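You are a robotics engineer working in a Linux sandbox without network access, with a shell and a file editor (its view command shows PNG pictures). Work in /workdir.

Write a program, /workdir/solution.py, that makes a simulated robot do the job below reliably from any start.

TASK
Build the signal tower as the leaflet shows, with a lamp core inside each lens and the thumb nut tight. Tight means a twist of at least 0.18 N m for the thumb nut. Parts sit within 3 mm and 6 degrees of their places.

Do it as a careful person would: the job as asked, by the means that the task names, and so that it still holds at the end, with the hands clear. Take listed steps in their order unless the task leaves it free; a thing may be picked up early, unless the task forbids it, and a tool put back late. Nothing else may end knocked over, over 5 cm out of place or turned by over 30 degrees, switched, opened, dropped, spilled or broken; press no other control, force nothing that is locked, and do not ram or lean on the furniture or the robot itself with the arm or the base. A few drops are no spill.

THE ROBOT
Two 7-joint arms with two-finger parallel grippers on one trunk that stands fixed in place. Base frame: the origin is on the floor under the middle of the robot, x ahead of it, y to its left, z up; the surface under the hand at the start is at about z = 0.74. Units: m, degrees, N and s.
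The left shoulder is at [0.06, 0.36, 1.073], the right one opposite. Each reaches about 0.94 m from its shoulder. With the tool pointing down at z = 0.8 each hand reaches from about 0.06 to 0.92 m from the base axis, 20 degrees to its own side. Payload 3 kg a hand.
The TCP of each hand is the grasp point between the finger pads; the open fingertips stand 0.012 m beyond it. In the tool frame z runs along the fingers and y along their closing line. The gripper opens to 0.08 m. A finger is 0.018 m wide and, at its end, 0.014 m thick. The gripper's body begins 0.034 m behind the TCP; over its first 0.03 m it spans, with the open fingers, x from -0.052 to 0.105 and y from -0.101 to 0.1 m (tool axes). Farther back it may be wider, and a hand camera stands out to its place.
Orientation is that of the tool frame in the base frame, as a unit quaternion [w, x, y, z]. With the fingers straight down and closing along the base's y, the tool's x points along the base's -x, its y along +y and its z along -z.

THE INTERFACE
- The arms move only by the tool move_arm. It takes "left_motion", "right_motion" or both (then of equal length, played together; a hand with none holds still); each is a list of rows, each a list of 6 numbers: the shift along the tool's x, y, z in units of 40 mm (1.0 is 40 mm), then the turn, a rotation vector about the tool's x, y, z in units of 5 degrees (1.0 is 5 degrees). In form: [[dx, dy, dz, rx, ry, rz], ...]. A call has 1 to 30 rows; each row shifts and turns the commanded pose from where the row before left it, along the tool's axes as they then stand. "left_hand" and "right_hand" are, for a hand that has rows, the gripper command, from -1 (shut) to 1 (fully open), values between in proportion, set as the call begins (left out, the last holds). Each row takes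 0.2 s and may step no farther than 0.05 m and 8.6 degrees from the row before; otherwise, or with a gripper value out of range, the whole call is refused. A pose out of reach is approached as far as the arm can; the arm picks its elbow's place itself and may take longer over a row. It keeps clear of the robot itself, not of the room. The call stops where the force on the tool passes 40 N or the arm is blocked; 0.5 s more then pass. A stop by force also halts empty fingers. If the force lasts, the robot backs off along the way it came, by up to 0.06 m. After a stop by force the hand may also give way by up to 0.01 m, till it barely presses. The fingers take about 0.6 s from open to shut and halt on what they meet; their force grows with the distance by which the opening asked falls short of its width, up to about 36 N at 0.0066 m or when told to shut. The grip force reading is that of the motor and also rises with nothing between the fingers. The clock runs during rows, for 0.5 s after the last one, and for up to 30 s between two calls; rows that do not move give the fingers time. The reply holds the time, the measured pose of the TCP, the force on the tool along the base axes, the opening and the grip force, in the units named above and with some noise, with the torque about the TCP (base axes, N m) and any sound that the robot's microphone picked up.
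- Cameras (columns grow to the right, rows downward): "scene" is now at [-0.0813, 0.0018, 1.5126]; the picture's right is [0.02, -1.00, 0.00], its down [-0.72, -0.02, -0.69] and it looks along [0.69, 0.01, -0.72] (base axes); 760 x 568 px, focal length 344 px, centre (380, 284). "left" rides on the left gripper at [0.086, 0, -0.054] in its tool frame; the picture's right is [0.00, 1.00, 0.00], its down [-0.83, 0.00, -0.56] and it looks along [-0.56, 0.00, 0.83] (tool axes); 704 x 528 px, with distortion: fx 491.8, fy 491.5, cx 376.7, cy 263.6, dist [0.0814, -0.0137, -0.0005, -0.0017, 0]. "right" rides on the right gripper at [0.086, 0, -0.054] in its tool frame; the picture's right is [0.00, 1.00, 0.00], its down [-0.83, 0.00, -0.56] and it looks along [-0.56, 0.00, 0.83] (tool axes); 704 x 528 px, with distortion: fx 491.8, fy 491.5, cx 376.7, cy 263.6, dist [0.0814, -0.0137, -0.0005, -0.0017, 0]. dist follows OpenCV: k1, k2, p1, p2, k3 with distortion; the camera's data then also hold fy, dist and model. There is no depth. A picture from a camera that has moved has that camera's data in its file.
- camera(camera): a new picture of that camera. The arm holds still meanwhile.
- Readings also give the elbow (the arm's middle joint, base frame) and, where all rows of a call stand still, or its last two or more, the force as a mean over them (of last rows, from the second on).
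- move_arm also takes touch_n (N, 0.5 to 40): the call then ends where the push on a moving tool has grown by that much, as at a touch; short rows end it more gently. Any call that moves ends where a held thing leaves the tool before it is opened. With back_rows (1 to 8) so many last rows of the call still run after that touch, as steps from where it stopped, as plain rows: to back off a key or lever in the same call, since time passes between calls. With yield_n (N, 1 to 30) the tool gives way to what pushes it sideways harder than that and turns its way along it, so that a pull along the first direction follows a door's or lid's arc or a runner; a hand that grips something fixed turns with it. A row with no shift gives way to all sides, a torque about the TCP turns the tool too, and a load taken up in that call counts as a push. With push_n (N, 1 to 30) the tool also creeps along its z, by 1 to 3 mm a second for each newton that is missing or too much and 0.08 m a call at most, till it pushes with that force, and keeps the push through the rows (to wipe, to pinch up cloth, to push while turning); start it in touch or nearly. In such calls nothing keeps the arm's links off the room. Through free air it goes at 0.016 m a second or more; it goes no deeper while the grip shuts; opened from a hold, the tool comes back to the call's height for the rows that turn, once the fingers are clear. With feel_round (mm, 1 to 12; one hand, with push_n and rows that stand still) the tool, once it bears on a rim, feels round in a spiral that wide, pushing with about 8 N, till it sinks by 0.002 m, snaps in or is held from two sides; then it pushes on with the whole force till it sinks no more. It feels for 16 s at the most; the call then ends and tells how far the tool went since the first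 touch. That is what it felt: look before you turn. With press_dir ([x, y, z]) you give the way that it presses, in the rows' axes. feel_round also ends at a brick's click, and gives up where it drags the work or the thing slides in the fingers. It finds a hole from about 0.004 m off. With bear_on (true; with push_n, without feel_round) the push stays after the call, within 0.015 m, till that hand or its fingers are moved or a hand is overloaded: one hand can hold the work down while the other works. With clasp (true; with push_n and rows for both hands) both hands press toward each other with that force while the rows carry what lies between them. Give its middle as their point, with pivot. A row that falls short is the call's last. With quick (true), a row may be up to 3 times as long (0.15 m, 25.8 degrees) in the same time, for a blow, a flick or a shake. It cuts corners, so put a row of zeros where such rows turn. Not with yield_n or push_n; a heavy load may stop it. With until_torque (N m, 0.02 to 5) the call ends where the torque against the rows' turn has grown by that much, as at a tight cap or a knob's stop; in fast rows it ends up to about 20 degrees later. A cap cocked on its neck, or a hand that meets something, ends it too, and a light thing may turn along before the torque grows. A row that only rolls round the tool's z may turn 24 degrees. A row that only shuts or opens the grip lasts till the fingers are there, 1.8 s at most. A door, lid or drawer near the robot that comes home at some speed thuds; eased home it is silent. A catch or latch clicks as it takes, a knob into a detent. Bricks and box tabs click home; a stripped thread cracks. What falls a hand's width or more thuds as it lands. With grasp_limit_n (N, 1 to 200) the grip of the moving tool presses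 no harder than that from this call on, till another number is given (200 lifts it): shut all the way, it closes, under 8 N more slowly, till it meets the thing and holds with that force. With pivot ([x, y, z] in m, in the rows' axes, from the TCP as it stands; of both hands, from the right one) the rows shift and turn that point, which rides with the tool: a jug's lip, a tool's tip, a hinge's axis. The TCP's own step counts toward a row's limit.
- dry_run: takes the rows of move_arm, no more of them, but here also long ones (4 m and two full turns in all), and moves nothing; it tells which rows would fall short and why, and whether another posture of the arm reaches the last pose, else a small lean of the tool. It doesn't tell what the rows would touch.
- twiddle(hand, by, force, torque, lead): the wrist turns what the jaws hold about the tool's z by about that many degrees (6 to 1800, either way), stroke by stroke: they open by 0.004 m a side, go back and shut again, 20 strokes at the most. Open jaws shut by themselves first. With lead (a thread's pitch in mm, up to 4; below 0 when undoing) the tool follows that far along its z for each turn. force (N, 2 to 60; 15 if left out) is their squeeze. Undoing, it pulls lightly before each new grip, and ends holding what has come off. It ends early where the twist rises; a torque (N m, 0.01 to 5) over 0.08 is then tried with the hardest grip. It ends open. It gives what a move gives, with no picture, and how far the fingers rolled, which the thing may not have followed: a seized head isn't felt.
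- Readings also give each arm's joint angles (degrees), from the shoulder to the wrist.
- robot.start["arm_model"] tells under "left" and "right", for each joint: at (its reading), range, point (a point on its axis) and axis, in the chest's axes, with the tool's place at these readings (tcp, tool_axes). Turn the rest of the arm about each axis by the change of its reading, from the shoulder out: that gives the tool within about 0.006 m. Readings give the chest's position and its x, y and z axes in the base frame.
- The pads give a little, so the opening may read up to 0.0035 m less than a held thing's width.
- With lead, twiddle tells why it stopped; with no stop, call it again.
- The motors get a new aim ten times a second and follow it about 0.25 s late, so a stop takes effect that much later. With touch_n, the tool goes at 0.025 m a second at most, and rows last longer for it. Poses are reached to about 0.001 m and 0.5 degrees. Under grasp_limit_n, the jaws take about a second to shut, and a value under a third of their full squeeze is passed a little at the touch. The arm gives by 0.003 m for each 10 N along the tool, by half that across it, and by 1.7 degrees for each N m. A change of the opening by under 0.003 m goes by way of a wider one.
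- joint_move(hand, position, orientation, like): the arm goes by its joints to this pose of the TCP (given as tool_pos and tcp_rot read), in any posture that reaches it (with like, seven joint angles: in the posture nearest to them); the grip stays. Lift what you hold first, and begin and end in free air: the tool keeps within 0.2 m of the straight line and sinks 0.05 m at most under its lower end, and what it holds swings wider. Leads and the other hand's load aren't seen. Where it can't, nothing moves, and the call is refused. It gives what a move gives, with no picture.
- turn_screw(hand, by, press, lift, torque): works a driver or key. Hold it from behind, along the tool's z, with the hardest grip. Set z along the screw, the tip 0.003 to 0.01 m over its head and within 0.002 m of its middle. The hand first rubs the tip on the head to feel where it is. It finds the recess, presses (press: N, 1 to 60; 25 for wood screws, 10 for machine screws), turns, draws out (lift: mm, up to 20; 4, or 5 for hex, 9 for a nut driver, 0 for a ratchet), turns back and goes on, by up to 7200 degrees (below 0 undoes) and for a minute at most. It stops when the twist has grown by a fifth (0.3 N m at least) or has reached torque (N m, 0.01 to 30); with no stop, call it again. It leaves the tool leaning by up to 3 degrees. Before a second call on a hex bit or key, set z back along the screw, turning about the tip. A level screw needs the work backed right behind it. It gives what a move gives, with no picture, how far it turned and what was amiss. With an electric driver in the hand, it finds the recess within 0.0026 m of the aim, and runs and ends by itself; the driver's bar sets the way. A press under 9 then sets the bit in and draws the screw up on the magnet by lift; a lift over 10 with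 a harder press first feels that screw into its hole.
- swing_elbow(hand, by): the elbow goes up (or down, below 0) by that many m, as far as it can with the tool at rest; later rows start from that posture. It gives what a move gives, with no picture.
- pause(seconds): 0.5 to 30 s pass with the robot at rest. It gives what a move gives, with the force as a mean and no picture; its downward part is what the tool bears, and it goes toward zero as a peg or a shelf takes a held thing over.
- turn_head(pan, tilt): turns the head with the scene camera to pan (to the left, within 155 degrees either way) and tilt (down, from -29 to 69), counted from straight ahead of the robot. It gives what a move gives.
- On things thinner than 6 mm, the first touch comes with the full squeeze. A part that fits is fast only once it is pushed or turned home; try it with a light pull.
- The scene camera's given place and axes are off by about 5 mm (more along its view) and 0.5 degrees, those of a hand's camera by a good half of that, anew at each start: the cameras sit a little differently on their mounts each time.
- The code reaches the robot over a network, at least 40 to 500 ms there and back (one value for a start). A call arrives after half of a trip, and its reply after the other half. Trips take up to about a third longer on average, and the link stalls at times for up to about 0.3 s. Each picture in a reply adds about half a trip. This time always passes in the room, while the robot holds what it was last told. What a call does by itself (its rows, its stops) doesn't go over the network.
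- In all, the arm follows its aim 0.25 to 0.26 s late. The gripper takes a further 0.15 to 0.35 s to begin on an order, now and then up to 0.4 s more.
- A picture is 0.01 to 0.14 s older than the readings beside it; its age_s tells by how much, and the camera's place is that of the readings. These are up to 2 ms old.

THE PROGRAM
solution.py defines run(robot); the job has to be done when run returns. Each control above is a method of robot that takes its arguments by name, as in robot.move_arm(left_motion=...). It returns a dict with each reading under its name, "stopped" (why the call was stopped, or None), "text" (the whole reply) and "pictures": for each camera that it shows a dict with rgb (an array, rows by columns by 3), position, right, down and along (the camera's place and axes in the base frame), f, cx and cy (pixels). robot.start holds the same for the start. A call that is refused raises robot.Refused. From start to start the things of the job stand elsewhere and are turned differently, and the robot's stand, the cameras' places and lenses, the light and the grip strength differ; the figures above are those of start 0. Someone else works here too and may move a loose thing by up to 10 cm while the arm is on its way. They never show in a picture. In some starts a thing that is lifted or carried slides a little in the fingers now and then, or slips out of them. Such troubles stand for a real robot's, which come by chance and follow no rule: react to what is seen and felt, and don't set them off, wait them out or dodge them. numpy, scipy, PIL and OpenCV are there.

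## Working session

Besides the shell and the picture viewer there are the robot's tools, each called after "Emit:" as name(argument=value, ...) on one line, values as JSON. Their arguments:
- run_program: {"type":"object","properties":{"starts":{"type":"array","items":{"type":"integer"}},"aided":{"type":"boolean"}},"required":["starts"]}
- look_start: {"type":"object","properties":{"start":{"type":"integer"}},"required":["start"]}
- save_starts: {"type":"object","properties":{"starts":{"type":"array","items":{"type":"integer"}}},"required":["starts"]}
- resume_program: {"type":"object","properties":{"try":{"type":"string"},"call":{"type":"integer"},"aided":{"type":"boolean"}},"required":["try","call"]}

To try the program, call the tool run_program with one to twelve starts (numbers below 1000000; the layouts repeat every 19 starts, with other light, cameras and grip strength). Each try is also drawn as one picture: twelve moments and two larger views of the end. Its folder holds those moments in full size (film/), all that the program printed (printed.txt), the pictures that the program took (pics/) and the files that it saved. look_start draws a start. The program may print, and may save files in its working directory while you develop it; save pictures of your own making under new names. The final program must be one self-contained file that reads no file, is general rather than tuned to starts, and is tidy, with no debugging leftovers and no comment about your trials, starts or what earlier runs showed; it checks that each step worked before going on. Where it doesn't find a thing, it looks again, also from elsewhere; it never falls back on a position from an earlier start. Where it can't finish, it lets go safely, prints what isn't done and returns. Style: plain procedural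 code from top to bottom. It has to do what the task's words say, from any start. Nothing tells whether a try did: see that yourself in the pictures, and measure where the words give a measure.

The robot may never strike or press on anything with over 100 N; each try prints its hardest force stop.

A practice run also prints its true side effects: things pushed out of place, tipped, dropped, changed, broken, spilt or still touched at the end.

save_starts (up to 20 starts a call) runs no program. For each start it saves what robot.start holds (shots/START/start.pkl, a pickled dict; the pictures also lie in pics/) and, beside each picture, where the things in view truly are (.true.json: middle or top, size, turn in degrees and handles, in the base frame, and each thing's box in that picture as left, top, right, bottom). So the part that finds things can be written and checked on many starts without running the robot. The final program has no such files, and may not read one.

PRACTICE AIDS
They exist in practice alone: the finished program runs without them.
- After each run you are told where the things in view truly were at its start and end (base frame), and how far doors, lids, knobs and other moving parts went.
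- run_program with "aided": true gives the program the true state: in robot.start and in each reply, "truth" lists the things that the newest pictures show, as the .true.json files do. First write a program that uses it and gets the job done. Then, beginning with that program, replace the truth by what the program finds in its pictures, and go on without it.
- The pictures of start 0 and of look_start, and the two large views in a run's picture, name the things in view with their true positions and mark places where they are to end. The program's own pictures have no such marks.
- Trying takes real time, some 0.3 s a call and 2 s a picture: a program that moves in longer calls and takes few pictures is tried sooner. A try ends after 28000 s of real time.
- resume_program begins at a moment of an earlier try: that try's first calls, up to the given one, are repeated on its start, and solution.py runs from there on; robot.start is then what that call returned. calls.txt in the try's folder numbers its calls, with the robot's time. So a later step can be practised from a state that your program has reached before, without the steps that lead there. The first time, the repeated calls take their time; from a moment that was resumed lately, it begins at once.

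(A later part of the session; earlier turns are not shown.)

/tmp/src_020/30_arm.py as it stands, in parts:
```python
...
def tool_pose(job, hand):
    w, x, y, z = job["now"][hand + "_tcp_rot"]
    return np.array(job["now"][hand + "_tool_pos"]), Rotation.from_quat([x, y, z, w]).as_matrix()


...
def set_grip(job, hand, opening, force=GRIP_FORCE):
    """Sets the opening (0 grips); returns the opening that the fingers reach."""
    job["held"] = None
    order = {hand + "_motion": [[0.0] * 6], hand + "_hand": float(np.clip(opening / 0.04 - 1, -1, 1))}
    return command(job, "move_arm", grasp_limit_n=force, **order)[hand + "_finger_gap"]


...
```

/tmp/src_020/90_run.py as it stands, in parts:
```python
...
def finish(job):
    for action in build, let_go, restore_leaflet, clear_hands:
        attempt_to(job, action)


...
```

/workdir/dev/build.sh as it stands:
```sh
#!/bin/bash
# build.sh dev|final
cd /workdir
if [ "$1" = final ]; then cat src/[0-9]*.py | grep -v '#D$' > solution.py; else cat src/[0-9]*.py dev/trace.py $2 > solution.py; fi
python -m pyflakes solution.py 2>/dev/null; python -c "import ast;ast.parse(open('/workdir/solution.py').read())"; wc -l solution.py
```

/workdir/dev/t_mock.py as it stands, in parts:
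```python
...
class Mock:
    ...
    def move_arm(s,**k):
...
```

View /workdir/runs/020_start43/film.png

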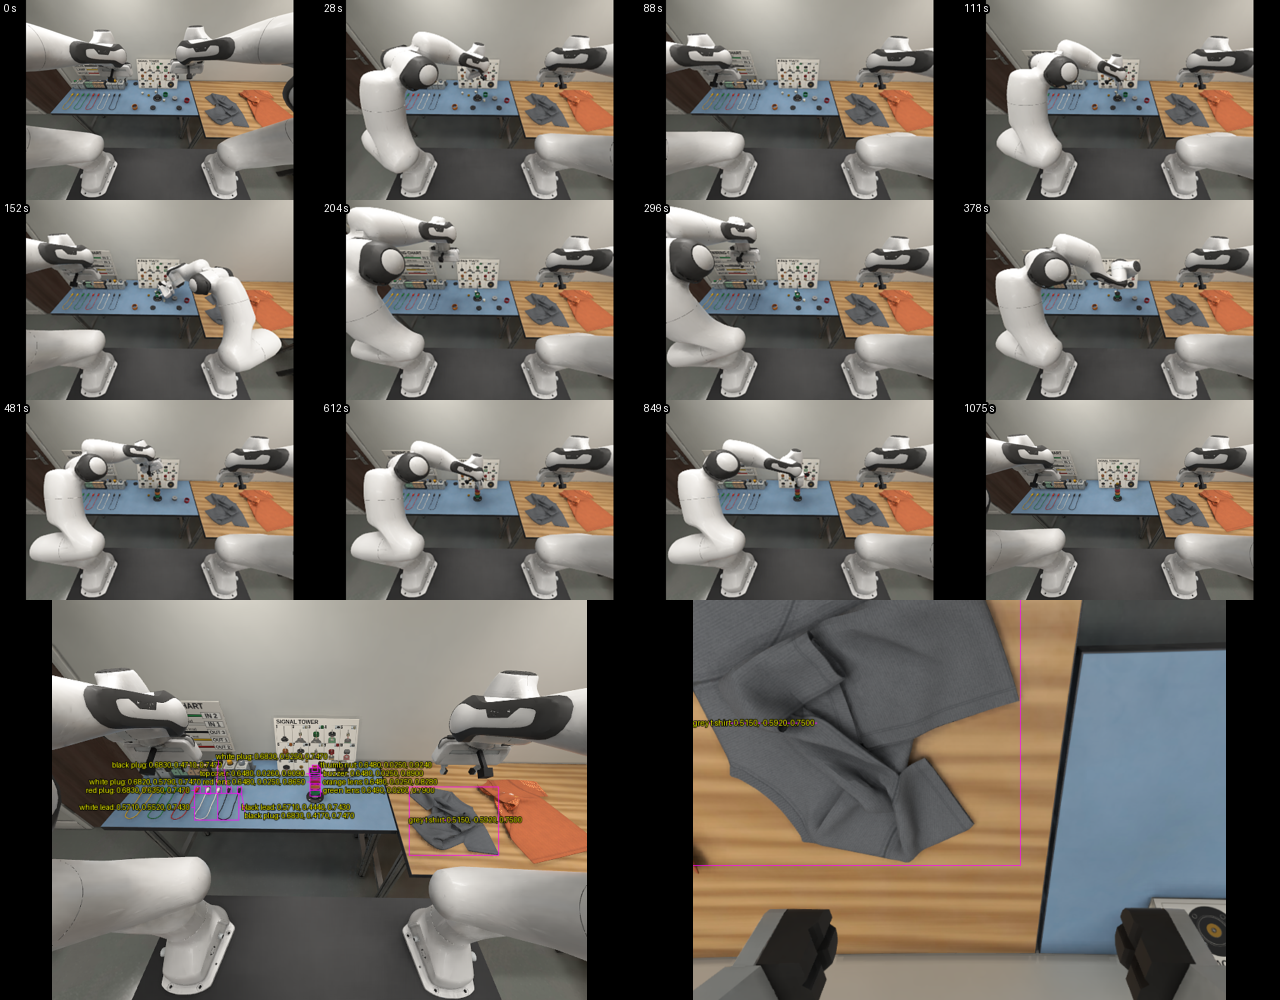

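```bash
cd /workdir; ls -lt dev | head -60; ls runs | awk -F_ '{print $1}' | uniq -c | tr '\n' ' '; grep -n "" runs/020_start42/printed.txt | sed -n '/THREADED/,$p' | awk -F: '$1>0' | tail -135 | cut -c1-190 | grep -v "n=1 p=" 
```

```text
total 224
-rw-r--r-- 1 agent agent 87388 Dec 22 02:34 _all.py
-rw-r--r-- 1 agent agent  3832 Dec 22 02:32 lib.py
-rw-r--r-- 1 agent agent  1116 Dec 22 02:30 stats.py
-rwxr-xr-x 1 agent agent   332 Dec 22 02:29 log.sh
-rw-r--r-- 1 agent agent  1725 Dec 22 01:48 trace.py
-rw-r--r-- 1 agent agent  2968 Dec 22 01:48 x_faults.py
-rw-r--r-- 1 agent agent  1538 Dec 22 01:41 examined.py
-rw-r--r-- 1 agent agent  2229 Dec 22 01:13 x_topple.py
-rw-r--r-- 1 agent agent  1685 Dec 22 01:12 t_right.py
-rw-r--r-- 1 agent agent   528 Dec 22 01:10 t_lying2.py
-rw-r--r-- 1 agent agent   613 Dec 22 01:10 t_lying.py
-rw-r--r-- 1 agent agent  2434 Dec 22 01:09 t_mock.py
-rw-r--r-- 1 agent agent  1552 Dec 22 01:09 t_plan.py
-rw-r--r-- 1 agent agent   946 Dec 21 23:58 resume.py
-rwxr-xr-x 1 agent agent   670 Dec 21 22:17 nutlog.sh
-rw-r--r-- 1 agent agent   975 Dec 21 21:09 truegeo.py
-rw-r--r-- 1 agent agent  8096 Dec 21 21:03 layouts.pkl
-rw-r--r-- 1 agent agent  1805 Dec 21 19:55 t_survey.py
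-rwxr-xr-x 1 agent agent   310 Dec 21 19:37 build.sh
-rw-r--r-- 1 agent agent  3099 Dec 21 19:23 t_dim.py
-rw-r--r-- 1 agent agent   328 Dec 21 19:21 cal6_right.npy
-rw-r--r-- 1 agent agent   328 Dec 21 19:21 cal6_left.npy
-rw-r--r-- 1 agent agent  1389 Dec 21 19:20 t_cal3.py
-rw-r--r-- 1 agent agent   957 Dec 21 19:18 t_cal2.py
-rw-r--r-- 1 agent agent   328 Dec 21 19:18 cal6.npy
-rw-r--r-- 1 agent agent  3931 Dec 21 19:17 t_cal.py
-rw-r--r-- 1 agent agent  1597 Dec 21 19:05 r_collect.py
-rw-r--r-- 1 agent agent  1426 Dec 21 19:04 t_detect.py
-rw-r--r-- 1 agent agent   176 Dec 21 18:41 mount0L.npy
-rw-r--r-- 1 agent agent  3607 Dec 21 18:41 fit0.py
-rw-r--r-- 1 agent agent  1323 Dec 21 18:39 kin.py
-rw-r--r-- 1 agent agent  2402 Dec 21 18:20 base.py
-rw-r--r-- 1 agent agent  1960 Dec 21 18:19 cam.py
-rw-r--r-- 1 agent agent   576 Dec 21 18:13 mos.py
      1 002       1 003       1 004       1 006       1 007       1 008       4 009       1 010      12 011       1 012       1 013       1 014       1 015      12 016       5 017       5 018       5 019      12 020 352:   562.7 move l n=2 p=[698.3, 125.2, 947.6] hd=110 ln=-0.2 gap=25.5 F=[0.4, 0.0, -1.6] T=0.01 q=[7, 31, 15, 95, -9, 55, -44]   
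353: 562.7 SETTLED tries=2 left=[-0.149, 0.098, -0.073]
354:   564.1 move l n=2 p=[698.2, 125.1, 937.6] hd=110 ln=-0.2 gap=25.5 F=[1.1, -0.5, -0.7] T=0.03 q=[7, 32, 15, 95, -10, 54, -44] {'touch_n': 6} STOP stopped in row 1 (left hand): the force
355: 564.1 THREADED under tip=7.279
357: 565.3 NUT score=0.844 off=[0.133, 0.029, 6.567]
358:   567.0 move l n=3 p=[697.2, 125.2, 938.4] hd=110 ln=-0.2 gap=43.2 F=[0.5, -0.1, 0.4] T=0.01 q=[7, 31, 15, 95, -10, 54, -44]   
359: 567.0 SETTLED tries=0 left=[0.865, 0.028, -0.356]
360:   632.6 twid l n=0 p=[698.0, 125.2, 935.8] hd=-51 ln=0.9 gap=40.5 F=[-0.2, -0.4, 0.0] T=0.01 q=[-14, 38, 42, 95, -29, 57, -194] {'hand': 'left', 'by': 1800, 'force': 15, 'torque': 0.18,
361: 632.6 NUT score=0.85 off=[-0.122, 0.115, 3.586]
362:   637.5 move l n=19 p=[697.7, 125.7, 934.9] hd=84 ln=-0.1 gap=40.5 F=[0.0, -0.4, 0.2] T=0.02 q=[4, 32, 19, 95, -12, 55, -69]   
363: 637.5 SETTLED tries=0 left=[0.31, -0.42, 0.294]
364:   703.3 twid l n=0 p=[697.8, 125.3, 933.0] hd=-56 ln=0.1 gap=40.2 F=[0.0, -0.2, 0.2] T=-0.02 q=[-14, 39, 42, 95, -30, 58, -198] {'hand': 'left', 'by': np.float64(1291.064), 'force': 15,
365: 703.3 NUT score=0.816 off=[-0.163, 0.401, 0.589]
366:   708.1 move l n=19 p=[697.1, 125.4, 933.3] hd=83 ln=-0.3 gap=40.2 F=[0.1, -0.3, -0.6] T=0.02 q=[4, 32, 19, 95, -12, 55, -70]   
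367: 708.1 SETTLED tries=0 left=[0.726, -0.343, -0.718]
384:   723.4 move l n=3 p=[697.8, 125.4, 933.0] hd=-28 ln=-0.1 gap=25.4 F=[0.3, -0.5, -0.2] T=0.12 q=[-11, 37, 38, 94, -26, 58, -173]   
385: 723.4 WRUNG twists=[0.0, 0.02, -0.03, 0.0, 0.0, 0.02, -0.02, 0.04, -0.02, 0.01, 0.04, -0.02, 0.08, 0.1, 0.03]
387: 724.6 NUT score=0.673 off=[-0.481, 0.284, 0.117]
388:   729.2 move l n=17 p=[697.9, 125.4, 931.8] hd=86 ln=-0.1 gap=43.6 F=[-0.4, -0.7, -0.7] T=0.02 q=[5, 32, 18, 95, -12, 54, -67]   
389: 729.2 SETTLED tries=0 left=[-0.057, -0.218, 0.102]
406:   745.0 move l n=3 p=[697.3, 125.5, 932.1] hd=-25 ln=0.0 gap=25.3 F=[-3.0, 0.6, -0.3] T=0.12 q=[-11, 37, 37, 95, -26, 57, -170]   
407: 745.0 WRUNG twists=[0.11, 0.03, 0.16, 0.14, 0.13, 0.13, 0.14, 0.08, 0.12, 0.15, 0.15, 0.17, 0.17, 0.19, 0.14]
409: 746.3 NUT score=0.767 off=[-0.314, 0.449, -0.245]
410:   750.2 move l n=15 p=[697.4, 124.8, 930.4] hd=86 ln=-0.3 gap=43.2 F=[-0.2, 0.7, 0.7] T=-0.03 q=[4, 33, 18, 95, -12, 54, -67]   
411: 750.2 SETTLED tries=0 left=[0.497, 0.022, 1.609]
428:   766.0 move l n=3 p=[698.1, 125.2, 930.4] hd=-26 ln=0.0 gap=24.8 F=[-1.5, 2.6, -0.4] T=0.0 q=[-11, 37, 37, 94, -26, 57, -170]   
429: 766.0 WRUNG twists=[0.07, 0.1, 0.07, -0.01, 0.14, 0.22, 0.19, 0.15, 0.17, 0.18, 0.1, 0.13, -0.01, 0.07, -0.03]
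431: 767.2 NUT score=0.65 off=[-0.4, 0.308, 0.053]
432:   771.4 move l n=15 p=[696.7, 125.6, 932.6] hd=86 ln=0.2 gap=42.8 F=[-0.1, 0.2, 0.6] T=-0.04 q=[5, 32, 18, 95, -12, 55, -67]   
433:   772.5 move l n=2 p=[697.8, 124.6, 931.5] hd=86 ln=0.2 gap=42.8 F=[0.2, 0.0, -0.8] T=0.02 q=[5, 33, 18, 95, -12, 55, -67]   
434: 772.5 SETTLED tries=1 left=[0.018, 0.723, 0.157]
451:   788.4 move l n=3 p=[698.0, 125.3, 931.5] hd=-25 ln=-0.1 gap=25.6 F=[-0.6, -0.7, 0.5] T=-0.06 q=[-11, 37, 37, 94, -26, 57, -170]   
452: 788.4 WRUNG twists=[0.18, 0.21, 0.14, 0.02, 0.08, -0.02, 0.05, 0.17, 0.17, 0.17, 0.2, 0.18, 0.18, 0.11, 0.13]
454: 789.6 NUT score=0.765 off=[-0.438, 0.29, 0.05]
455:   793.6 move l n=15 p=[698.0, 125.5, 931.8] hd=86 ln=-0.2 gap=43.2 F=[0.2, -0.2, -0.9] T=0.04 q=[4, 32, 18, 95, -12, 54, -67]   
456: 793.6 SETTLED tries=0 left=[0.027, -0.369, 0.146]
473:   809.6 move l n=3 p=[697.7, 125.5, 932.0] hd=-25 ln=0.0 gap=25.7 F=[-0.1, -0.7, 0.1] T=0.15 q=[-11, 37, 37, 94, -26, 57, -170]   
474: 809.6 WRUNG twists=[0.21, 0.19, 0.16, 0.19, 0.12, 0.09, 0.07, 0.09, 0.04, 0.21, 0.2, 0.21, 0.14, 0.14, 0.2]
476: 810.8 NUT score=0.765 off=[-0.409, 0.167, 0.042]
477:   814.9 move l n=15 p=[698.0, 125.4, 931.4] hd=86 ln=0.0 gap=43.5 F=[-0.8, 1.3, 0.1] T=-0.01 q=[5, 32, 18, 95, -12, 54, -67]   
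478: 814.9 SETTLED tries=0 left=[0.018, -0.161, 0.489]
479:   815.9 move l n=2 p=[697.7, 125.2, 961.9] hd=86 ln=0.0 gap=43.5 F=[-0.5, 0.6, -0.9] T=0.01 q=[4, 30, 19, 94, -11, 57, -67]   
480: 815.9 ROD shift=[0.152, -0.165, 0.02] points=[69, 0, 0] agree=[0.72, 0.0, 0.0]
481: 815.9 SEAT score=0.874 off=[-0.052, -0.317, -0.183] tilt=0.325
483:   818.1 move l n=2 p=[697.8, 123.9, 978.8] hd=86 ln=0.0 gap=43.5 F=[0.3, -0.3, 0.3] T=0.02 q=[4, 29, 19, 93, -11, 59, -68]   
484:   822.3 move l n=17 p=[451.5, 523.4, 1082.4] hd=-180 ln=-0.0 gap=43.5 F=[-0.2, -0.8, 0.1] T=0.01 q=[-19, -22, -4, 140, -2, 62, -21]   
485:The signal tower is built and its nut is tight.
486:                                                                                                                                                                                          
```

```bash
cd /workdir; cat dev/resume.py; for s in 38 39 40 41 42 43 44 45 46 47 48 49; do echo -n "$s: "; grep -E "move . n=3 " runs/020_start$s/printed.txt | tail -5 | sed 's/.*T=\([-0-9.]*\).*/\1/' | tr '\n' ' '; echo; done; tail -12 runs/020_start42/calls.txt | cut -c1-250
```

```text
# resume.py RUN STEP [extra.py]  -> builds solution.py that continues at that step; prints the call number
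import sys,base64,zlib,re,subprocess
run,step=sys.argv[1],int(sys.argv[2])
blob=base64.b64encode(zlib.compress(open(f'/workdir/runs/{run}/job{step:02d}.pkl','rb').read())).decode()
extra=open(sys.argv[3]).read() if len(sys.argv)>3 else 'def resumed(job):\n    finish(job); print(" "*2100)\n'
open('/tmp/res.py','w').write(f'''
def run(robot):
    import pickle, zlib, base64
    job = new_job(robot); job.update(pickle.loads(zlib.decompress(base64.b64decode("{blob}"))))
    resumed(job)
'''+extra)
subprocess.run(['/workdir/dev/build.sh','dev','/tmp/res.py'])
L=open(f'/workdir/runs/{run}/printed.txt').read().split('===== step %d '%step)[0].strip().split('\n')
print(L[-3:]); t=float(L[-1].split()[0])
for l in open(f'/workdir/runs/{run}/calls.txt'):
    w=l.split()
    if w and w[0].isdigit() and t-1<float(w[1])<t+6: print(l.strip())
38: 0.0 0.01 0.02 0.08 -0.04 
39: 0.01 0.01 0.0 0.1 0.05 
40: -0.01 0.06 0.15 0.2 0.19 
41: 0.0 -0.04 -0.02 0.07 0.01 
42: 0.12 0.12 0.0 -0.06 0.15 
43: 0.01 0.01 -0.07 0.05 0.04 
44: 0.02 -0.01 0.03 0.1 -0.01 
45: 0.02 -0.01 0.03 0.2 0.0 
46: 0.0 0.03 -0.01 0.0 0.19 
47: 0.03 -0.01 0.02 0.02 0.17 
48: -0.03 -0.01 0.0 0.12 0.2 
49: 0.0 0.0 0.02 0.07 0.26 
357 806.6 s move_arm
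358 807.5 s move_arm
359 808.3 s move_arm
360 809.6 s move_arm
361 810.8 s move_arm
362 811.0 s camera
363 814.9 s move_arm
364 815.9 s move_arm
365 816.1 s camera
366 817.1 s move_arm
367 818.1 s move_arm
368 822.3 s move_arm
```

```bash
cd /workdir; cat dev/nutlog.sh; ls runs | grep -E "^01[2-5]"; for r in runs/01[2-5]_*; do echo "== $r"; grep -v "^  *[0-9.]* move\|^ *$" $r/printed.txt | tail -45 | cut -c1-200; done
```

```text
#!/bin/bash
sed -n '/===== step 10/,$p' runs/$1/printed.txt | sed -n '/THREADED/,$p' | grep -E "twid|until_torque|NUT|Step|SEAT" | python3 -c "
import sys,re
last=[]
for l in sys.stdin:
    if 'until_torque' in l:
        m=re.search(r'hd=(\S+).*T=(\S+)',l); last.append(m.group(2)+('S' if 'STOP' in l else '')); hd=m.group(1); continue
    if last: print('      twist:',' '.join(last),'hd',hd); last=[]
    if 'twid' in l:
        print('  ',l.split()[0],'twid',re.search(r'p=\[(.*?)\]',l).group(1).split(',')[2],re.search(r\"'by': (\S+)\",l).group(1)[:18], l[l.find('STOP'):][:150] if 'STOP' in l else l[l.find('[\'fing'):].strip())
    else: print(l.strip()[:100])
"
012_start14
013_start14
014_start14
015_start5
== runs/012_start14
left_tool_pos: [0.6977, 0.1251, 0.9327]
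left_tcp_rot: [0.0, 0.968, 0.252, -0.002]
left_contact_force: [0.9, -0.2, 0.1]
left_mean force: [-0.05, 0.13, 0.09]
left_torque: [0.04, 0.01, -0.01]
left_finger_gap: 0.0394
left_grasp_force: 0.0
left_joint angles: [-3.4, 34.5, 28.1, 94.7, -18.7, 55.8, -119.6]
left_elbow: [0.2997, 0.3363, 1.2939]
right_tool_pos: [0.46, -0.3626, 1.0781]
right_tcp_rot: [-0.001, 0.002, 1.0, -0.001]
right_contact_force: [-0.2, 0.2, 0.4]
right_mean force: [0.09, -0.18, -0.19]
right_torque: [0.0, -0.02, -0.02]
right_finger_gap: 0.0674
right_grasp_force: 0.1
right_joint angles: [10.3, -26.6, -9.9, 144.2, -5.0, 62.2, 4.0]
right_elbow: [-0.0064, -0.3866, 1.3931]
chest position: [0.0, -0.0, 1.0731]
chest axes: [[1.0, 0.0, 0.0], [0.0, 1.0, 0.0], [0.0, 0.0, 1.0]]
head pan, tilt: [7.7, 43.7]
fingers rolled: 331.0
strokes: 4
stopped: it turns too hard, or the strokes slip, at about 0.22 N m
 626.8 NUT score=0.796 off=[-0.602, -0.157, 0.236]
 630.0 SETTLED tries=0 left=[-0.108, 0.002, -0.242]
   638.0 twid l n=0 p=[698.4, 125.2, 931.5] hd=39 ln=0.2 gap=39.2 F=[0.0, -0.4, 0.0] T=0.03 q=[-2, 34, 26, 95, -18, 55, -110] {'hand': 'left', 'by': 60, 'force': 12, 'torque': 0.26, 'lead': 1}  ['fing
@@ tw again hd=38.8 gap=39.2 grip=0.1 T=0.03 live=[114.0] yaw=(114.0, 0.924) 
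   646.1 twid l n=0 p=[698.6, 125.4, 931.8] hd=-21 ln=0.1 gap=39.2 F=[-0.6, 0.4, -0.1] T=0.03 q=[-10, 37, 37, 94, -25, 57, -166] {'hand': 'left', 'by': 60, 'force': 12, 'torque': 0.26, 'lead': 1}  ['f
@@ tw again hd=-21.2 gap=39.2 grip=0.1 T=0.03 live=[113.0] yaw=(113.0, 0.924) 
 646.1 NUT score=0.727 off=[-0.33, 0.318, 0.162]
 650.6 SETTLED tries=0 left=[-0.004, 0.495, -0.235]
@@ gripped hd=95.1 gap=24.9 grip=19.8 T=0.02 live=[113.0] yaw=(113.0, 0.924) 
@@ undo 0.10 hd=98.1 gap=25.1 grip=20.3 T=0.14 live=[113.0] yaw=(113.0, 0.924) stopped in row 4 (left hand): the torque grew by the amount asked; the commanded pose is n
@@ undo 0.14 hd=98.3 gap=25.1 grip=20.3 T=0.17 live=[114.0] yaw=(114.0, 0.924) stopped in row 2 (left hand): the torque grew by the amount asked; the commanded pose is n
@@ undo 0.18 hd=99.0 gap=25.0 grip=20.3 T=0.12 live=[114.0] yaw=(114.0, 0.924) stopped in row 2 (left hand): the torque grew by the amount asked; the commanded pose is n
@@ undo 0.22 hd=110.8 gap=24.8 grip=19.7 T=-0.06 live=[125.0] yaw=(125.0, 0.924) 
@@ undo 0.26 hd=122.6 gap=24.8 grip=20.2 T=-0.06 live=[137.0] yaw=(137.0, 0.924) 
@@ undo 0.30 hd=134.7 gap=24.5 grip=19.7 T=0.00 live=[149.0] yaw=(149.0, 0.924) 
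@@ do 0.10 hd=134.0 gap=24.7 grip=20.3 T=-0.06 live=[149.0] yaw=(149.0, 0.924) stopped in row 2 (left hand): the torque grew by the amount asked; the commanded pose is n
@@ do 0.14 hd=132.9 gap=24.8 grip=20.4 T=-0.08 live=[148.0] yaw=(148.0, 0.924) stopped in row 2 (left hand): the torque grew by the amount asked; the commanded pose is n
@@ do 0.18 hd=130.3 gap=24.6 grip=20.7 T=-0.05 live=[145.0] yaw=(145.0, 0.924) stopped in row 3 (left hand): the torque grew by the amount asked; the commanded pose is n
@@ do 0.22 hd=106.4 gap=24.7 grip=20.5 T=-0.12 live=[122.0] yaw=(122.0, 0.924) stopped in row 14 (left hand): the torque grew by the amount asked; the commanded pose is 
@@ do 0.26 hd=89.4 gap=24.6 grip=20.3 T=-0.09 live=[105.0] yaw=(105.0, 0.924) stopped in row 11 (left hand): the torque grew by the amount asked; the commanded pose is 
@@ do 0.30 hd=49.8 gap=24.9 grip=20.0 T=0.11 live=[97.0] yaw=(97.0, 0.924) 
== runs/013_start14
   617.3 paus l n=0 p=[698.0, 125.3, 932.2] hd=-168 ln=0.0 gap=25.1 F=[0.1, -0.6, -0.3] T=0.02 q=[20, 31, 1, 96, 0, 53, 33] {'seconds': 1}  
@@    later hd=-167.7 gap=25.1 grip=19.7 T=0.02 yaw=[-123.0] 
   627.6 twid l n=0 p=[698.1, 125.4, 931.9] hd=92 ln=-0.2 gap=38.9 F=[0.2, 0.2, -0.7] T=0.05 q=[5, 32, 17, 96, -11, 54, -61] {'hand': 'left', 'by': 100, 'force': 12, 'torque': 0.26, 'lead': 1}  ['fing
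@@ tw hd=92.3 gap=38.9 grip=0.0 T=0.05 yaw=[140.0] 
 627.6 NUT score=0.605 off=[-0.206, -0.118, 0.388]
 629.2 SETTLED tries=0 left=[0.081, 0.333, 0.638]
@@ gripped hd=103.2 gap=25.2 grip=20.1 T=-0.01 yaw=[140.0] 
@@ on hd=100.1 gap=25.4 grip=20.3 T=0.05 yaw=[140.0] 
@@ on hd=97.3 gap=25.2 grip=20.1 T=0.00 yaw=[140.0] 
@@ on hd=94.5 gap=24.8 grip=20.1 T=0.12 yaw=[139.0] 
@@ on hd=91.5 gap=24.8 grip=19.6 T=0.23 yaw=[137.0] 
@@ on hd=88.5 gap=24.8 grip=20.2 T=0.13 yaw=[134.0] 
@@ on hd=85.2 gap=24.8 grip=20.0 T=0.16 yaw=[131.0] 
@@ on hd=82.6 gap=24.8 grip=20.4 T=0.14 yaw=[128.0] 
@@ on hd=79.3 gap=24.8 grip=20.1 T=0.17 yaw=[125.0] 
@@ on hd=76.7 gap=24.8 grip=20.0 T=0.15 yaw=[123.0] 
@@ on hd=73.4 gap=24.8 grip=19.8 T=0.11 yaw=[120.0] 
@@ on hd=70.3 gap=24.8 grip=19.8 T=0.20 yaw=[116.0] 
@@ on hd=67.6 gap=24.8 grip=19.5 T=0.12 yaw=[114.0] 
@@ on hd=64.6 gap=24.8 grip=19.8 T=0.16 yaw=[111.0] 
@@ on hd=61.4 gap=24.8 grip=20.1 T=0.17 yaw=[108.0] 
@@ on hd=58.6 gap=24.8 grip=20.4 T=0.26 yaw=[105.0] 
@@ on hd=55.6 gap=24.8 grip=19.5 T=0.21 yaw=[102.0] 
@@ on hd=52.5 gap=24.8 grip=19.6 T=0.20 yaw=[99.0] 
@@ on hd=49.5 gap=25.2 grip=19.7 T=0.19 yaw=[98.0] 
@@ on hd=46.4 gap=25.6 grip=20.0 T=0.14 yaw=[97.0] 
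@@ on hd=43.3 gap=25.6 grip=19.9 T=0.21 yaw=[97.0] 
@@ on hd=40.3 gap=25.6 grip=19.7 T=0.07 yaw=[96.0] 
@@ on hd=37.4 gap=25.5 grip=20.0 T=0.07 yaw=[96.0] 
@@ back hd=40.0 gap=25.1 grip=21.0 T=-0.08 yaw=[96.0] 
@@ back hd=43.1 gap=25.1 grip=20.1 T=-0.03 yaw=[97.0] 
@@ back hd=46.2 gap=25.0 grip=20.2 T=-0.05 yaw=[97.0] 
@@ back hd=49.0 gap=25.1 grip=20.2 T=-0.03 yaw=[97.0] 
@@ back hd=52.1 gap=24.7 grip=20.0 T=-0.15 yaw=[97.0] 
@@ back hd=54.8 gap=24.7 grip=20.1 T=-0.17 yaw=[99.0] 
@@ back hd=57.8 gap=24.7 grip=20.1 T=-0.12 yaw=[102.0] 
@@ back hd=60.6 gap=24.7 grip=20.1 T=-0.17 yaw=[105.0] 
@@ back hd=63.8 gap=24.7 grip=20.0 T=-0.16 yaw=[108.0] 
@@ back hd=66.7 gap=24.7 grip=20.2 T=-0.14 yaw=[111.0] 
@@ back hd=69.6 gap=24.7 grip=20.0 T=-0.11 yaw=[114.0] 
@@ back hd=73.0 gap=24.7 grip=19.9 T=-0.12 yaw=[117.0] 
@@ back hd=76.0 gap=24.7 grip=20.3 T=-0.11 yaw=[120.0] 
@@ back hd=78.7 gap=24.7 grip=19.6 T=-0.15 yaw=[123.0] 
@@ back hd=82.0 gap=24.7 grip=20.3 T=-0.10 yaw=[126.0] 
@@ back hd=85.1 gap=24.7 grip=19.8 T=-0.08 yaw=[129.0] 
== runs/014_start14
 595.0 NUT score=0.706 off=[0.374, -0.099, 0.44]
 596.6 SETTLED tries=0 left=[-0.308, -0.099, 0.063]
@@ start hd=-167.7 gap=38.9 grip=0.1 T=0.01 yaw=[-123.0] 
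@@ on 2.0 hd=102.2 gap=25.2 grip=20.1 T=0.12 yaw=[147.0] 
@@    back hd=-167.0 gap=39.8 grip=0.1 T=-0.01 yaw=[147.0] 
@@ on 0.6 hd=117.3 gap=24.9 grip=20.1 T=0.08 yaw=[101.0] 
@@    back hd=-167.3 gap=39.9 grip=0.2 T=0.02 yaw=[101.0] 
@@ on 1.0 hd=112.2 gap=24.8 grip=20.2 T=0.06 yaw=[96.0] 
@@    back hd=-167.6 gap=40.2 grip=0.1 T=-0.03 yaw=[96.0] 
@@ on 1.0 hd=112.0 gap=25.0 grip=20.7 T=-0.01 yaw=[94.0] 
@@    back hd=-167.3 gap=39.8 grip=0.0 T=-0.04 yaw=[94.0] 
@@ on 2.0 hd=102.2 gap=25.1 grip=20.2 T=0.16 yaw=[92.0] 
@@    back hd=-167.5 gap=40.0 grip=0.1 T=0.01 yaw=[92.0] 
@@ on 2.0 hd=102.6 gap=24.8 grip=19.4 T=0.19 yaw=[90.0] 
@@    back hd=-167.4 gap=40.2 grip=0.1 T=-0.05 yaw=[90.0] 
@@ on 4.5 hd=102.0 gap=25.2 grip=19.7 T=-0.04 yaw=[78.0] 
@@    back hd=-167.5 gap=40.6 grip=0.1 T=-0.02 yaw=[79.0] 
@@ on 4.5 hd=102.3 gap=25.6 grip=20.3 T=0.05 yaw=[77.0] 
@@    back hd=-167.5 gap=40.6 grip=0.1 T=-0.01 yaw=[77.0] 
.
== runs/015_start5
    10.4 paus l n=0 p=[846.8, 230.1, 899.8] hd=180 ln=-29.9 gap=0.0 F=[0.7, 0.0, -1.1] T=-0.01 q=[9, 45, 0, 88, -13, 18, 20] {'seconds': 0.5}  
```

```bash
cd /workdir; cat > solution.py <<'E'
def run(robot):
    z=[[0.0]*6]*6
    r=robot.move_arm(left_motion=z,right_motion=z,left_hand=-1,right_hand=-1)
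    r=robot.move_arm(left_motion=z,right_motion=z)
    print("grip",r["left_grasp_force"],r["right_grasp_force"],r["left_finger_gap"])
E
```

```text
(no output)
```

Emit:
run_program(starts=[14,40,42,43,44,49], aided=true)

```text
start 14: the program ran to its end; ended at 4 s after 2 calls; force stops 0; side effects: none; picture: runs/021_start14/film.png
truly, at the start (base frame, m): lamp core middle [0.782, 0.43, 0.752], turned -12.0 degrees; green lens middle [0.691, 0.035, 0.755], turned 11.0 degrees; divider disc middle [0.641, 0.317, 0.747], turned -109.0 degrees; lamp core middle [0.76, 0.214, 0.752], turned -14.0 degrees; orange lens middle [0.562, 0.182, 0.755], turned -81.0 degrees; divider disc middle [0.75, 0.298, 0.747], turned 14.0 degrees; lamp core middle [0.605, 0.395, 0.752], turned 0.0 degrees; red lens middle [0.687, -0.191, 0.755], turned 79.0 degrees; buzzer middle [0.605, -0.114, 0.752], turned -159.0 degrees; top cover middle [0.615, 0.458, 0.747], turned -33.0 degrees; thumb nut middle [0.678, 0.206, 0.748], turned -174.0 degrees
truly, at the end (base frame, m): lamp core middle [0.782, 0.43, 0.752], turned -12.0 degrees; green lens middle [0.691, 0.035, 0.755], turned 11.0 degrees; divider disc middle [0.641, 0.317, 0.747], turned -109.0 degrees; lamp core middle [0.76, 0.214, 0.752], turned -14.0 degrees; orange lens middle [0.562, 0.182, 0.755], turned -81.0 degrees; divider disc middle [0.75, 0.298, 0.747], turned 14.0 degrees; lamp core middle [0.605, 0.395, 0.752], turned 0.0 degrees; red lens middle [0.687, -0.191, 0.755], turned 79.0 degrees; buzzer middle [0.605, -0.114, 0.752], turned -159.0 degrees; top cover middle [0.615, 0.458, 0.747], turned -33.0 degrees; thumb nut middle [0.678, 0.206, 0.748], turned -174.0 degrees
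grip 15.6 15.1 0.0

start 40: the program ran to its end; ended at 5 s after 2 calls; force stops 0; side effects: none; picture: runs/021_start40/film.png
truly, at the start (base frame, m): lamp core middle [0.523, 0.021, 0.752], turned 130.0 degrees; green lens middle [0.735, -0.26, 0.755], turned -19.0 degrees; divider disc middle [0.543, -0.256, 0.747], turned -81.0 degrees; lamp core middle [0.57, -0.19, 0.752], turned -31.0 degrees; orange lens middle [0.601, 0.274, 0.755], turned 5.0 degrees; divider disc middle [0.725, 0.194, 0.747], turned 40.0 degrees; lamp core middle [0.738, 0.028, 0.752], turned 44.0 degrees; red lens middle [0.724, -0.175, 0.755], turned 25.0 degrees; buzzer middle [0.664, 0.09, 0.752], turned 164.0 degrees; top cover middle [0.577, -0.091, 0.747], turned -74.0 degrees; thumb nut middle [0.588, -0.35, 0.748], turned -95.0 degrees; black lead middle [0.571, 0.394, 0.743]; black plug middle [0.683, 0.367, 0.747], turned -90.0 degrees; black plug middle [0.683, 0.421, 0.747], turned -90.0 degrees
truly, at the end (base frame, m): lamp core middle [0.523, 0.021, 0.752], turned 130.0 degrees; green lens middle [0.735, -0.26, 0.755], turned -19.0 degrees; divider disc middle [0.543, -0.256, 0.747], turned -81.0 degrees; lamp core middle [0.57, -0.19, 0.752], turned -31.0 degrees; orange lens middle [0.601, 0.274, 0.755], turned 5.0 degrees; divider disc middle [0.725, 0.194, 0.747], turned 40.0 degrees; lamp core middle [0.738, 0.028, 0.752], turned 44.0 degrees; red lens middle [0.724, -0.175, 0.755], turned 25.0 degrees; buzzer middle [0.664, 0.09, 0.752], turned 164.0 degrees; top cover middle [0.577, -0.091, 0.747], turned -74.0 degrees; thumb nut middle [0.588, -0.35, 0.748], turned -95.0 degrees; black lead middle [0.571, 0.394, 0.743];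 black plug middle [0.683, 0.367, 0.747], turned -90.0 degrees; black plug middle [0.683, 0.421, 0.747], turned -90.0 degrees
grip 20.9 20.7 0.0

start 42: the program ran to its end; ended at 4 s after 2 calls; force stops 0; side effects: none; picture: runs/021_start42/film.png
truly, at the start (base frame, m): lamp core middle [0.601, 0.238, 0.752], turned 154.0 degrees; green lens middle [0.756, 0.009, 0.755], turned -102.0 degrees; divider disc middle [0.582, -0.184, 0.747], turned -156.0 degrees; lamp core middle [0.719, 0.371, 0.752], turned -150.0 degrees; orange lens middle [0.695, 0.277, 0.755], turned 144.0 degrees; divider disc middle [0.721, 0.437, 0.747], turned 84.0 degrees; lamp core middle [0.784, 0.076, 0.752], turned 132.0 degrees; red lens middle [0.614, 0.145, 0.755], turned 36.0 degrees; buzzer middle [0.622, -0.048, 0.752], turned 5.0 degrees; top cover middle [0.59, 0.43, 0.747], turned 112.0 degrees; thumb nut middle [0.551, 0.06, 0.748], turned 164.0 degrees; grey t-shirt middle [0.565, -0.492, 0.75]; leaflet middle [0.91, 0.136, 0.883], turned -89.0 degrees; black lead middle [0.621, 0.544, 0.743]
truly, at the end (base frame, m): lamp core middle [0.601, 0.238, 0.752], turned 154.0 degrees; green lens middle [0.756, 0.009, 0.755], turned -102.0 degrees; divider disc middle [0.582, -0.184, 0.747], turned -156.0 degrees; lamp core middle [0.719, 0.371, 0.752], turned -150.0 degrees; orange lens middle [0.695, 0.277, 0.755], turned 144.0 degrees; divider disc middle [0.721, 0.437, 0.747], turned 84.0 degrees; lamp core middle [0.784, 0.076, 0.752], turned 132.0 degrees; red lens middle [0.614, 0.145, 0.755], turned 36.0 degrees; buzzer middle [0.622, -0.048, 0.752], turned 5.0 degrees; top cover middle [0.59, 0.43, 0.747], turned 112.0 degrees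; thumb nut middle [0.551, 0.06, 0.748], turned 164.0 degrees; grey t-shirt middle [0.565, -0.492, 0.75]; leaflet middle [0.91, 0.136, 0.883], turned -89.0 degrees; black lead middle [0.621, 0.544, 0.743]
grip 16.9 17.9 0.0001

start 43: the program ran to its end; ended at 5 s after 2 calls; force stops 0; side effects: none; picture: runs/021_start43/film.png
truly, at the start (base frame, m): lamp core middle [0.611, -0.039, 0.752], turned -33.0 degrees; green lens middle [0.69, -0.055, 0.755], turned -58.0 degrees; divider disc middle [0.524, -0.178, 0.747], turned 27.0 degrees; lamp core middle [0.729, 0.046, 0.752], turned -65.0 degrees; orange lens middle [0.521, 0.232, 0.755], turned -13.0 degrees; divider disc middle [0.522, 0.065, 0.747], turned 61.0 degrees; lamp core middle [0.709, 0.184, 0.752], turned -116.0 degrees; red lens middle [0.612, -0.262, 0.755], turned -39.0 degrees; buzzer middle [0.638, -0.146, 0.752], turned -88.0 degrees; top cover middle [0.874, 0.285, 0.747], turned -106.0 degrees; thumb nut middle [0.68, 0.117, 0.748], turned 69.0 degrees; black lead middle [0.571, 0.444, 0.743]; black plug middle [0.683, 0.417, 0.747], turned -90.0 degrees; black plug middle [0.683, 0.471, 0.747], turned -90.0 degrees; white lead middle [0.571, 0.552, 0.743]
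truly, at the end (base frame, m): lamp core middle [0.611, -0.039, 0.752], turned -33.0 degrees; green lens middle [0.69, -0.055, 0.755], turned -58.0 degrees; divider disc middle [0.524, -0.178, 0.747], turned 27.0 degrees; lamp core middle [0.729, 0.046, 0.752], turned -65.0 degrees; orange lens middle [0.521, 0.232, 0.755], turned -13.0 degrees; divider disc middle [0.522, 0.065, 0.747], turned 61.0 degrees; lamp core middle [0.709, 0.184, 0.752], turned -116.0 degrees; red lens middle [0.612, -0.262, 0.755], turned -39.0 degrees; buzzer middle [0.638, -0.146, 0.752], turned -88.0 degrees; top cover middle [0.874, 0.285, 0.747], turned -106.0 degrees; thumb nut middle [0.68, 0.117, 0.748], turned 69.0 degrees; black lead middle [0.571, 0.444, 0.743]; black plug middle [0.683, 0.417, 0.747], turned -90.0 degrees; black plug middle [0.683, 0.471, 0.747], turned -90.0 degrees; white lead middle [0.571, 0.552, 0.743]
grip 17.1 17.7 0.0

start 44: the program ran to its end; ended at 5 s after 2 calls; force stops 0; side effects: none; picture: runs/021_start44/film.png
truly, at the start (base frame, m): lamp core middle [0.684, 0.333, 0.752], turned -169.0 degrees; green lens middle [0.669, -0.126, 0.755], turned -142.0 degrees; divider disc middle [0.555, 0.015, 0.747], turned -80.0 degrees; lamp core middle [0.846, 0.384, 0.752], turned 86.0 degrees; orange lens middle [0.688, 0.448, 0.755], turned -112.0 degrees; divider disc middle [0.508, 0.106, 0.747], turned 169.0 degrees; lamp core middle [0.623, 0.042, 0.752], turned 98.0 degrees; red lens middle [0.658, 0.267, 0.755], turned 103.0 degrees; buzzer middle [0.507, -0.068, 0.752], turned 29.0 degrees; top cover middle [0.565, 0.274, 0.747], turned 85.0 degrees; thumb nut middle [0.761, -0.117, 0.748], turned -22.0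 degrees; leaflet middle [0.869, 0.125, 0.883], turned -90.0 degrees; black lead middle [0.571, 0.544, 0.743]
truly, at the end (base frame, m): lamp core middle [0.684, 0.333, 0.752], turned -169.0 degrees; green lens middle [0.669, -0.126, 0.755], turned -142.0 degrees; divider disc middle [0.555, 0.015, 0.747], turned -80.0 degrees; lamp core middle [0.846, 0.384, 0.752], turned 86.0 degrees; orange lens middle [0.688, 0.448, 0.755], turned -112.0 degrees; divider disc middle [0.508, 0.106, 0.747], turned 169.0 degrees; lamp core middle [0.623, 0.042, 0.752], turned 98.0 degrees; red lens middle [0.658, 0.267, 0.755], turned 103.0 degrees; buzzer middle [0.507, -0.068, 0.752], turned 29.0 degrees; top cover middle [0.565, 0.274, 0.747], turned 85.0 degrees; thumb nut middle [0.761, -0.117, 0.748], turned -22.0 degrees; leaflet middle [0.869, 0.125, 0.883], turned -90.0 degrees; black lead middle [0.571, 0.544, 0.743]
grip 25.9 18.0 0.0

start 49: the program ran to its end; ended at 5 s after 2 calls; force stops 0; side effects: none; picture: runs/021_start49/film.png
truly, at the start (base frame, m): lamp core middle [0.565, 0.259, 0.752], turned 161.0 degrees; green lens middle [0.78, 0.245, 0.755], turned 2.0 degrees; divider disc middle [0.664, -0.106, 0.747], turned 86.0 degrees; lamp core middle [0.792, 0.166, 0.752], turned 6.0 degrees; orange lens middle [0.785, 0.43, 0.755], turned -37.0 degrees; divider disc middle [0.657, 0.068, 0.747], turned 81.0 degrees; lamp core middle [0.744, 0.319, 0.752], turned 5.0 degrees; red lens middle [0.706, -0.016, 0.755], turned -162.0 degrees; buzzer middle [0.586, -0.025, 0.752], turned -145.0 degrees; top cover middle [0.668, 0.341, 0.747], turned 25.0 degrees; thumb nut middle [0.632, 0.271, 0.748], turned 43.0 degrees
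truly, at the end (base frame, m): lamp core middle [0.565, 0.259, 0.752], turned 161.0 degrees; green lens middle [0.78, 0.245, 0.755], turned 2.0 degrees; divider disc middle [0.664, -0.106, 0.747], turned 86.0 degrees; lamp core middle [0.792, 0.166, 0.752], turned 6.0 degrees; orange lens middle [0.785, 0.43, 0.755], turned -37.0 degrees; divider disc middle [0.657, 0.068, 0.747], turned 81.0 degrees; lamp core middle [0.744, 0.319, 0.752], turned 5.0 degrees; red lens middle [0.706, -0.016, 0.755], turned -162.0 degrees; buzzer middle [0.586, -0.025, 0.752], turned -145.0 degrees; top cover middle [0.668, 0.341, 0.747], turned 25.0 degrees; thumb nut middle [0.632, 0.271, 0.748], turned 43.0 degrees
grip 26.4 28.6 0.0001
```

```bash
cd /workdir; cat > dev/x_nut.py <<'E'
def yaw_now(job, hand, label):
    r = job["robot"].camera(camera=hand)
    y = [t["yaw"] for t in r.get("truth", []) if t["name"] == "thumb nut"]
    print("@@", label, y, "grip", job["now"][hand + "_grasp_force"], "T", job["now"][hand + "_torque"][2])

_roll = roll_tool
def roll_tool(job, hand, degrees, rows=1):
    if rows > 1: yaw_now(job, hand, "before brisk")
    t = _roll(job, hand, degrees, rows)
    if rows > 1: yaw_now(job, hand, "after brisk")
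    return t

_wring = wring_nut
def wring_nut(job, hand):
    yaw_now(job, hand, "before wring")
    return _wring(job, hand)

_tighten = tighten_nut
def tighten_nut(job, hand, seat):
    _tighten(job, hand, seat)
    yaw_now(job, hand, "done")
    at, axes = tool_pose(job, hand)
    _roll(job, hand, 20, 5)
    set_grip(job, hand, 0, 200)
    for k in range(30):
        _roll(job, hand, -3); yaw_now(job, hand, "undo")
    for k in range(36):
        _roll(job, hand, 3); yaw_now(job, hand, "redo")
    set_grip(job, hand, 0.045)

def resumed(job):
    finish(job); print(" "*2100)
E
python3 dev/resume.py 020_start42 10 dev/x_nut.py | cut -c1-300
```

```text
1825 solution.py
['   544.9 move l n=2 p=[697.3, 124.5, 943.3] hd=110 ln=15.0 gap=68.1 F=[-0.5, 0.8, 0.4] T=0.03 q=[14, 37, 12, 83, -19, 72, -38]   ', ' 544.9 ROD shift=[0.079, -0.068, 0.013] points=[65, 0, 0] agree=[0.68, 0.0, 0.0]', ' 544.9 SEAT score=0.83 off=[-0.077, 0.203, -0.024] tilt=0.283']
240 544.9 s move_arm
241 545.0 s camera
242 548.2 s move_arm
243 550.3 s move_arm
244 550.4 s camera
```

Emit:
resume_program(try="020_start42", call=240, aided=true)

```text
start 42: the program ran to its end; ended at 841 s after 182 calls; force stops 0; side effects: none; picture: runs/022_start42/film.png
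truly, at the start (base frame, m): lamp core middle [0.601, 0.238, 0.752], turned 154.0 degrees; green lens middle [0.756, 0.009, 0.755], turned -102.0 degrees; divider disc middle [0.582, -0.184, 0.747], turned -156.0 degrees; lamp core middle [0.719, 0.371, 0.752], turned -150.0 degrees; orange lens middle [0.695, 0.277, 0.755], turned 144.0 degrees; divider disc middle [0.721, 0.437, 0.747], turned 84.0 degrees; lamp core middle [0.784, 0.076, 0.752], turned 132.0 degrees; red lens middle [0.614, 0.145, 0.755], turned 36.0 degrees; buzzer middle [0.622, -0.048, 0.752], turned 5.0 degrees; top cover middle [0.59, 0.43, 0.747], turned 112.0 degrees; thumb nut middle [0.551, 0.06, 0.748], turned 164.0 degrees; grey t-shirt middle [0.565, -0.492, 0.75]; leaflet middle [0.91, 0.136, 0.883], turned -89.0 degrees; black lead middle [0.621, 0.544, 0.743]
truly, at the end (base frame, m): green lens middle [0.698, 0.126, 0.79], turned -82.0 degrees; divider disc middle [0.699, 0.125, 0.847], turned -46.0 degrees; orange lens middle [0.698, 0.126, 0.828], turned 135.0 degrees; divider disc middle [0.698, 0.126, 0.809], turned 53.0 degrees; red lens middle [0.698, 0.124, 0.865], turned 36.0 degrees; buzzer middle [0.698, 0.124, 0.89], turned 15.0 degrees; top cover middle [0.571, 0.172, 0.747], turned -54.0 degrees; thumb nut middle [0.698, 0.125, 0.924], turned 175.0 degrees; grey t-shirt middle [0.565, -0.492, 0.75]; black lead middle [0.621, 0.544, 0.743]; white lead middle [0.621, 0.652, 0.743]; black plug middle [0.733, 0.517, 0.747], turned -90.0 degrees; black plug middle [0.733, 0.571, 0.747], turned -90.0 degrees; white plug middle [0.732, 0.625, 0.747], turned -90.0 degrees
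] hd=-26 ln=-0.1 gap=45.0 F=[-0.5, -0.2, 0.1] T=0.04 q=[-11, 35, 38, 93, -24, 61, -171] {'grasp_limit_n': 20.0, 'left_hand': 0.125}  
   834.0 move l n=2 p=[699.0, 126.0, 979.2] hd=-26 ln=-0.1 gap=45.0 F=[-0.5, 0.1, 1.5] T=0.0 q=[-12, 34, 39, 92, -24, 62, -172]   
   840.6 move l n=29 p=[449.0, 521.7, 1077.6] hd=-180 ln=0.1 gap=45.0 F=[-0.5, 0.0, 0.0] T=-0.01 q=[-33, -22, 10, 141, 4, 62, -26]
```

```bash
cd /workdir; grep -E "@@|WRUNG|Step|NUT" runs/022_start42/printed.txt | cut -c1-170; grep -n "PLAN top" runs/020_start42/printed.txt | cut -c1-250
```

```text
 540.4 PLAN THUMB NUT cost=58.414 hand=left name=thumb nut pose=0 heading=100 lean=0 aside=0.0 roll=0 goal heading=110 at=[0.552, 0.061, 0.739] release=False
 562.7 NUT score=0.862 off=[0.289, 0.042, 6.654]
 630.0 NUT score=0.816 off=[-0.29, 0.485, 3.424]
 701.2 NUT score=0.812 off=[-0.207, 0.355, 0.802]
 736.3 NUT score=0.781 off=[0.093, -0.461, 0.343]
@@ before wring [178.0] grip 0.1 T -0.02
 748.8 WRUNG twists=[0.21, 0.2, 0.22, 0.12, 0.12, 0.11, 0.06, 0.06, -0.01, 0.26, 0.29]
 750.0 NUT score=0.762 off=[-0.24, -0.035, 0.639]
@@ done [175.0] grip 0.0 T -0.01
@@ undo [175.0] grip 22.0 T -0.09
@@ undo [175.0] grip 22.1 T -0.15
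@@ undo [175.0] grip 21.9 T -0.09
@@ undo [175.0] grip 21.9 T -0.05
@@ undo [175.0] grip 22.5 T -0.05
@@ undo [175.0] grip 22.1 T -0.09
@@ undo [177.0] grip 22.2 T -0.19
@@ undo [-179.0] grip 21.7 T -0.22
@@ undo [-177.0] grip 22.2 T -0.22
@@ undo [-174.0] grip 22.0 T -0.19
@@ undo [-171.0] grip 21.9 T -0.13
@@ undo [-168.0] grip 22.0 T -0.16
@@ undo [-165.0] grip 21.5 T -0.07
@@ undo [-162.0] grip 21.8 T -0.07
@@ undo [-159.0] grip 21.7 T -0.06
@@ undo [-156.0] grip 22.1 T -0.03
@@ undo [-153.0] grip 21.9 T 0.01
@@ undo [-150.0] grip 22.1 T 0.0
@@ undo [-146.0] grip 22.3 T -0.03
@@ undo [-143.0] grip 21.9 T -0.03
@@ undo [-140.0] grip 21.3 T -0.03
@@ undo [-137.0] grip 21.8 T -0.03
@@ undo [-134.0] grip 22.3 T 0.02
@@ undo [-131.0] grip 21.3 T -0.01
@@ undo [-128.0] grip 21.7 T -0.01
@@ undo [-125.0] grip 22.2 T -0.02
@@ undo [-122.0] grip 22.1 T 0.0
@@ undo [-119.0] grip 22.4 T 0.01
@@ undo [-116.0] grip 22.7 T 0.0
@@ undo [-113.0] grip 21.4 T -0.02
@@ redo [-116.0] grip 21.2 T -0.01
@@ redo [-119.0] grip 22.1 T -0.01
@@ redo [-122.0] grip 22.1 T 0.0
@@ redo [-125.0] grip 22.2 T -0.01
@@ redo [-128.0] grip 22.0 T 0.05
@@ redo [-131.0] grip 22.2 T -0.01
@@ redo [-134.0] grip 22.0 T 0.0
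@@ redo [-137.0] grip 22.0 T -0.06
@@ redo [-140.0] grip 21.9 T 0.03
@@ redo [-143.0] grip 22.0 T -0.01
@@ redo [-146.0] grip 22.1 T 0.02
@@ redo [-149.0] grip 22.0 T -0.02
@@ redo [-152.0] grip 21.8 T 0.02
@@ redo [-155.0] grip 21.8 T 0.01
@@ redo [-158.0] grip 22.7 T 0.02
@@ redo [-161.0] grip 22.3 T 0.04
@@ redo [-164.0] grip 22.1 T 0.11
@@ redo [-166.0] grip 22.2 T 0.05
@@ redo [-169.0] grip 21.9 T 0.09
@@ redo [-172.0] grip 22.3 T 0.14
@@ redo [-175.0] grip 22.0 T 0.19
@@ redo [-178.0] grip 22.0 T 0.22
@@ redo [180.0] grip 22.2 T 0.19
@@ redo [177.0] grip 22.2 T 0.22
@@ redo [175.0] grip 21.5 T 0.27
@@ redo [175.0] grip 22.2 T 0.15
@@ redo [175.0] grip 22.1 T 0.24
@@ redo [175.0] grip 22.7 T 0.16
@@ redo [175.0] grip 22.2 T 0.17
@@ redo [175.0] grip 21.9 T 0.13
@@ redo [175.0] grip 22.4 T 0.11
@@ redo [175.0] grip 21.9 T 0.05
@@ redo [175.0] grip 22.2 T 0.01
@@ redo [175.0] grip 21.7 T 0.09
@@ redo [175.0] grip 22.1 T 0.23
@@ redo [175.0] grip 22.0 T 0.24
```

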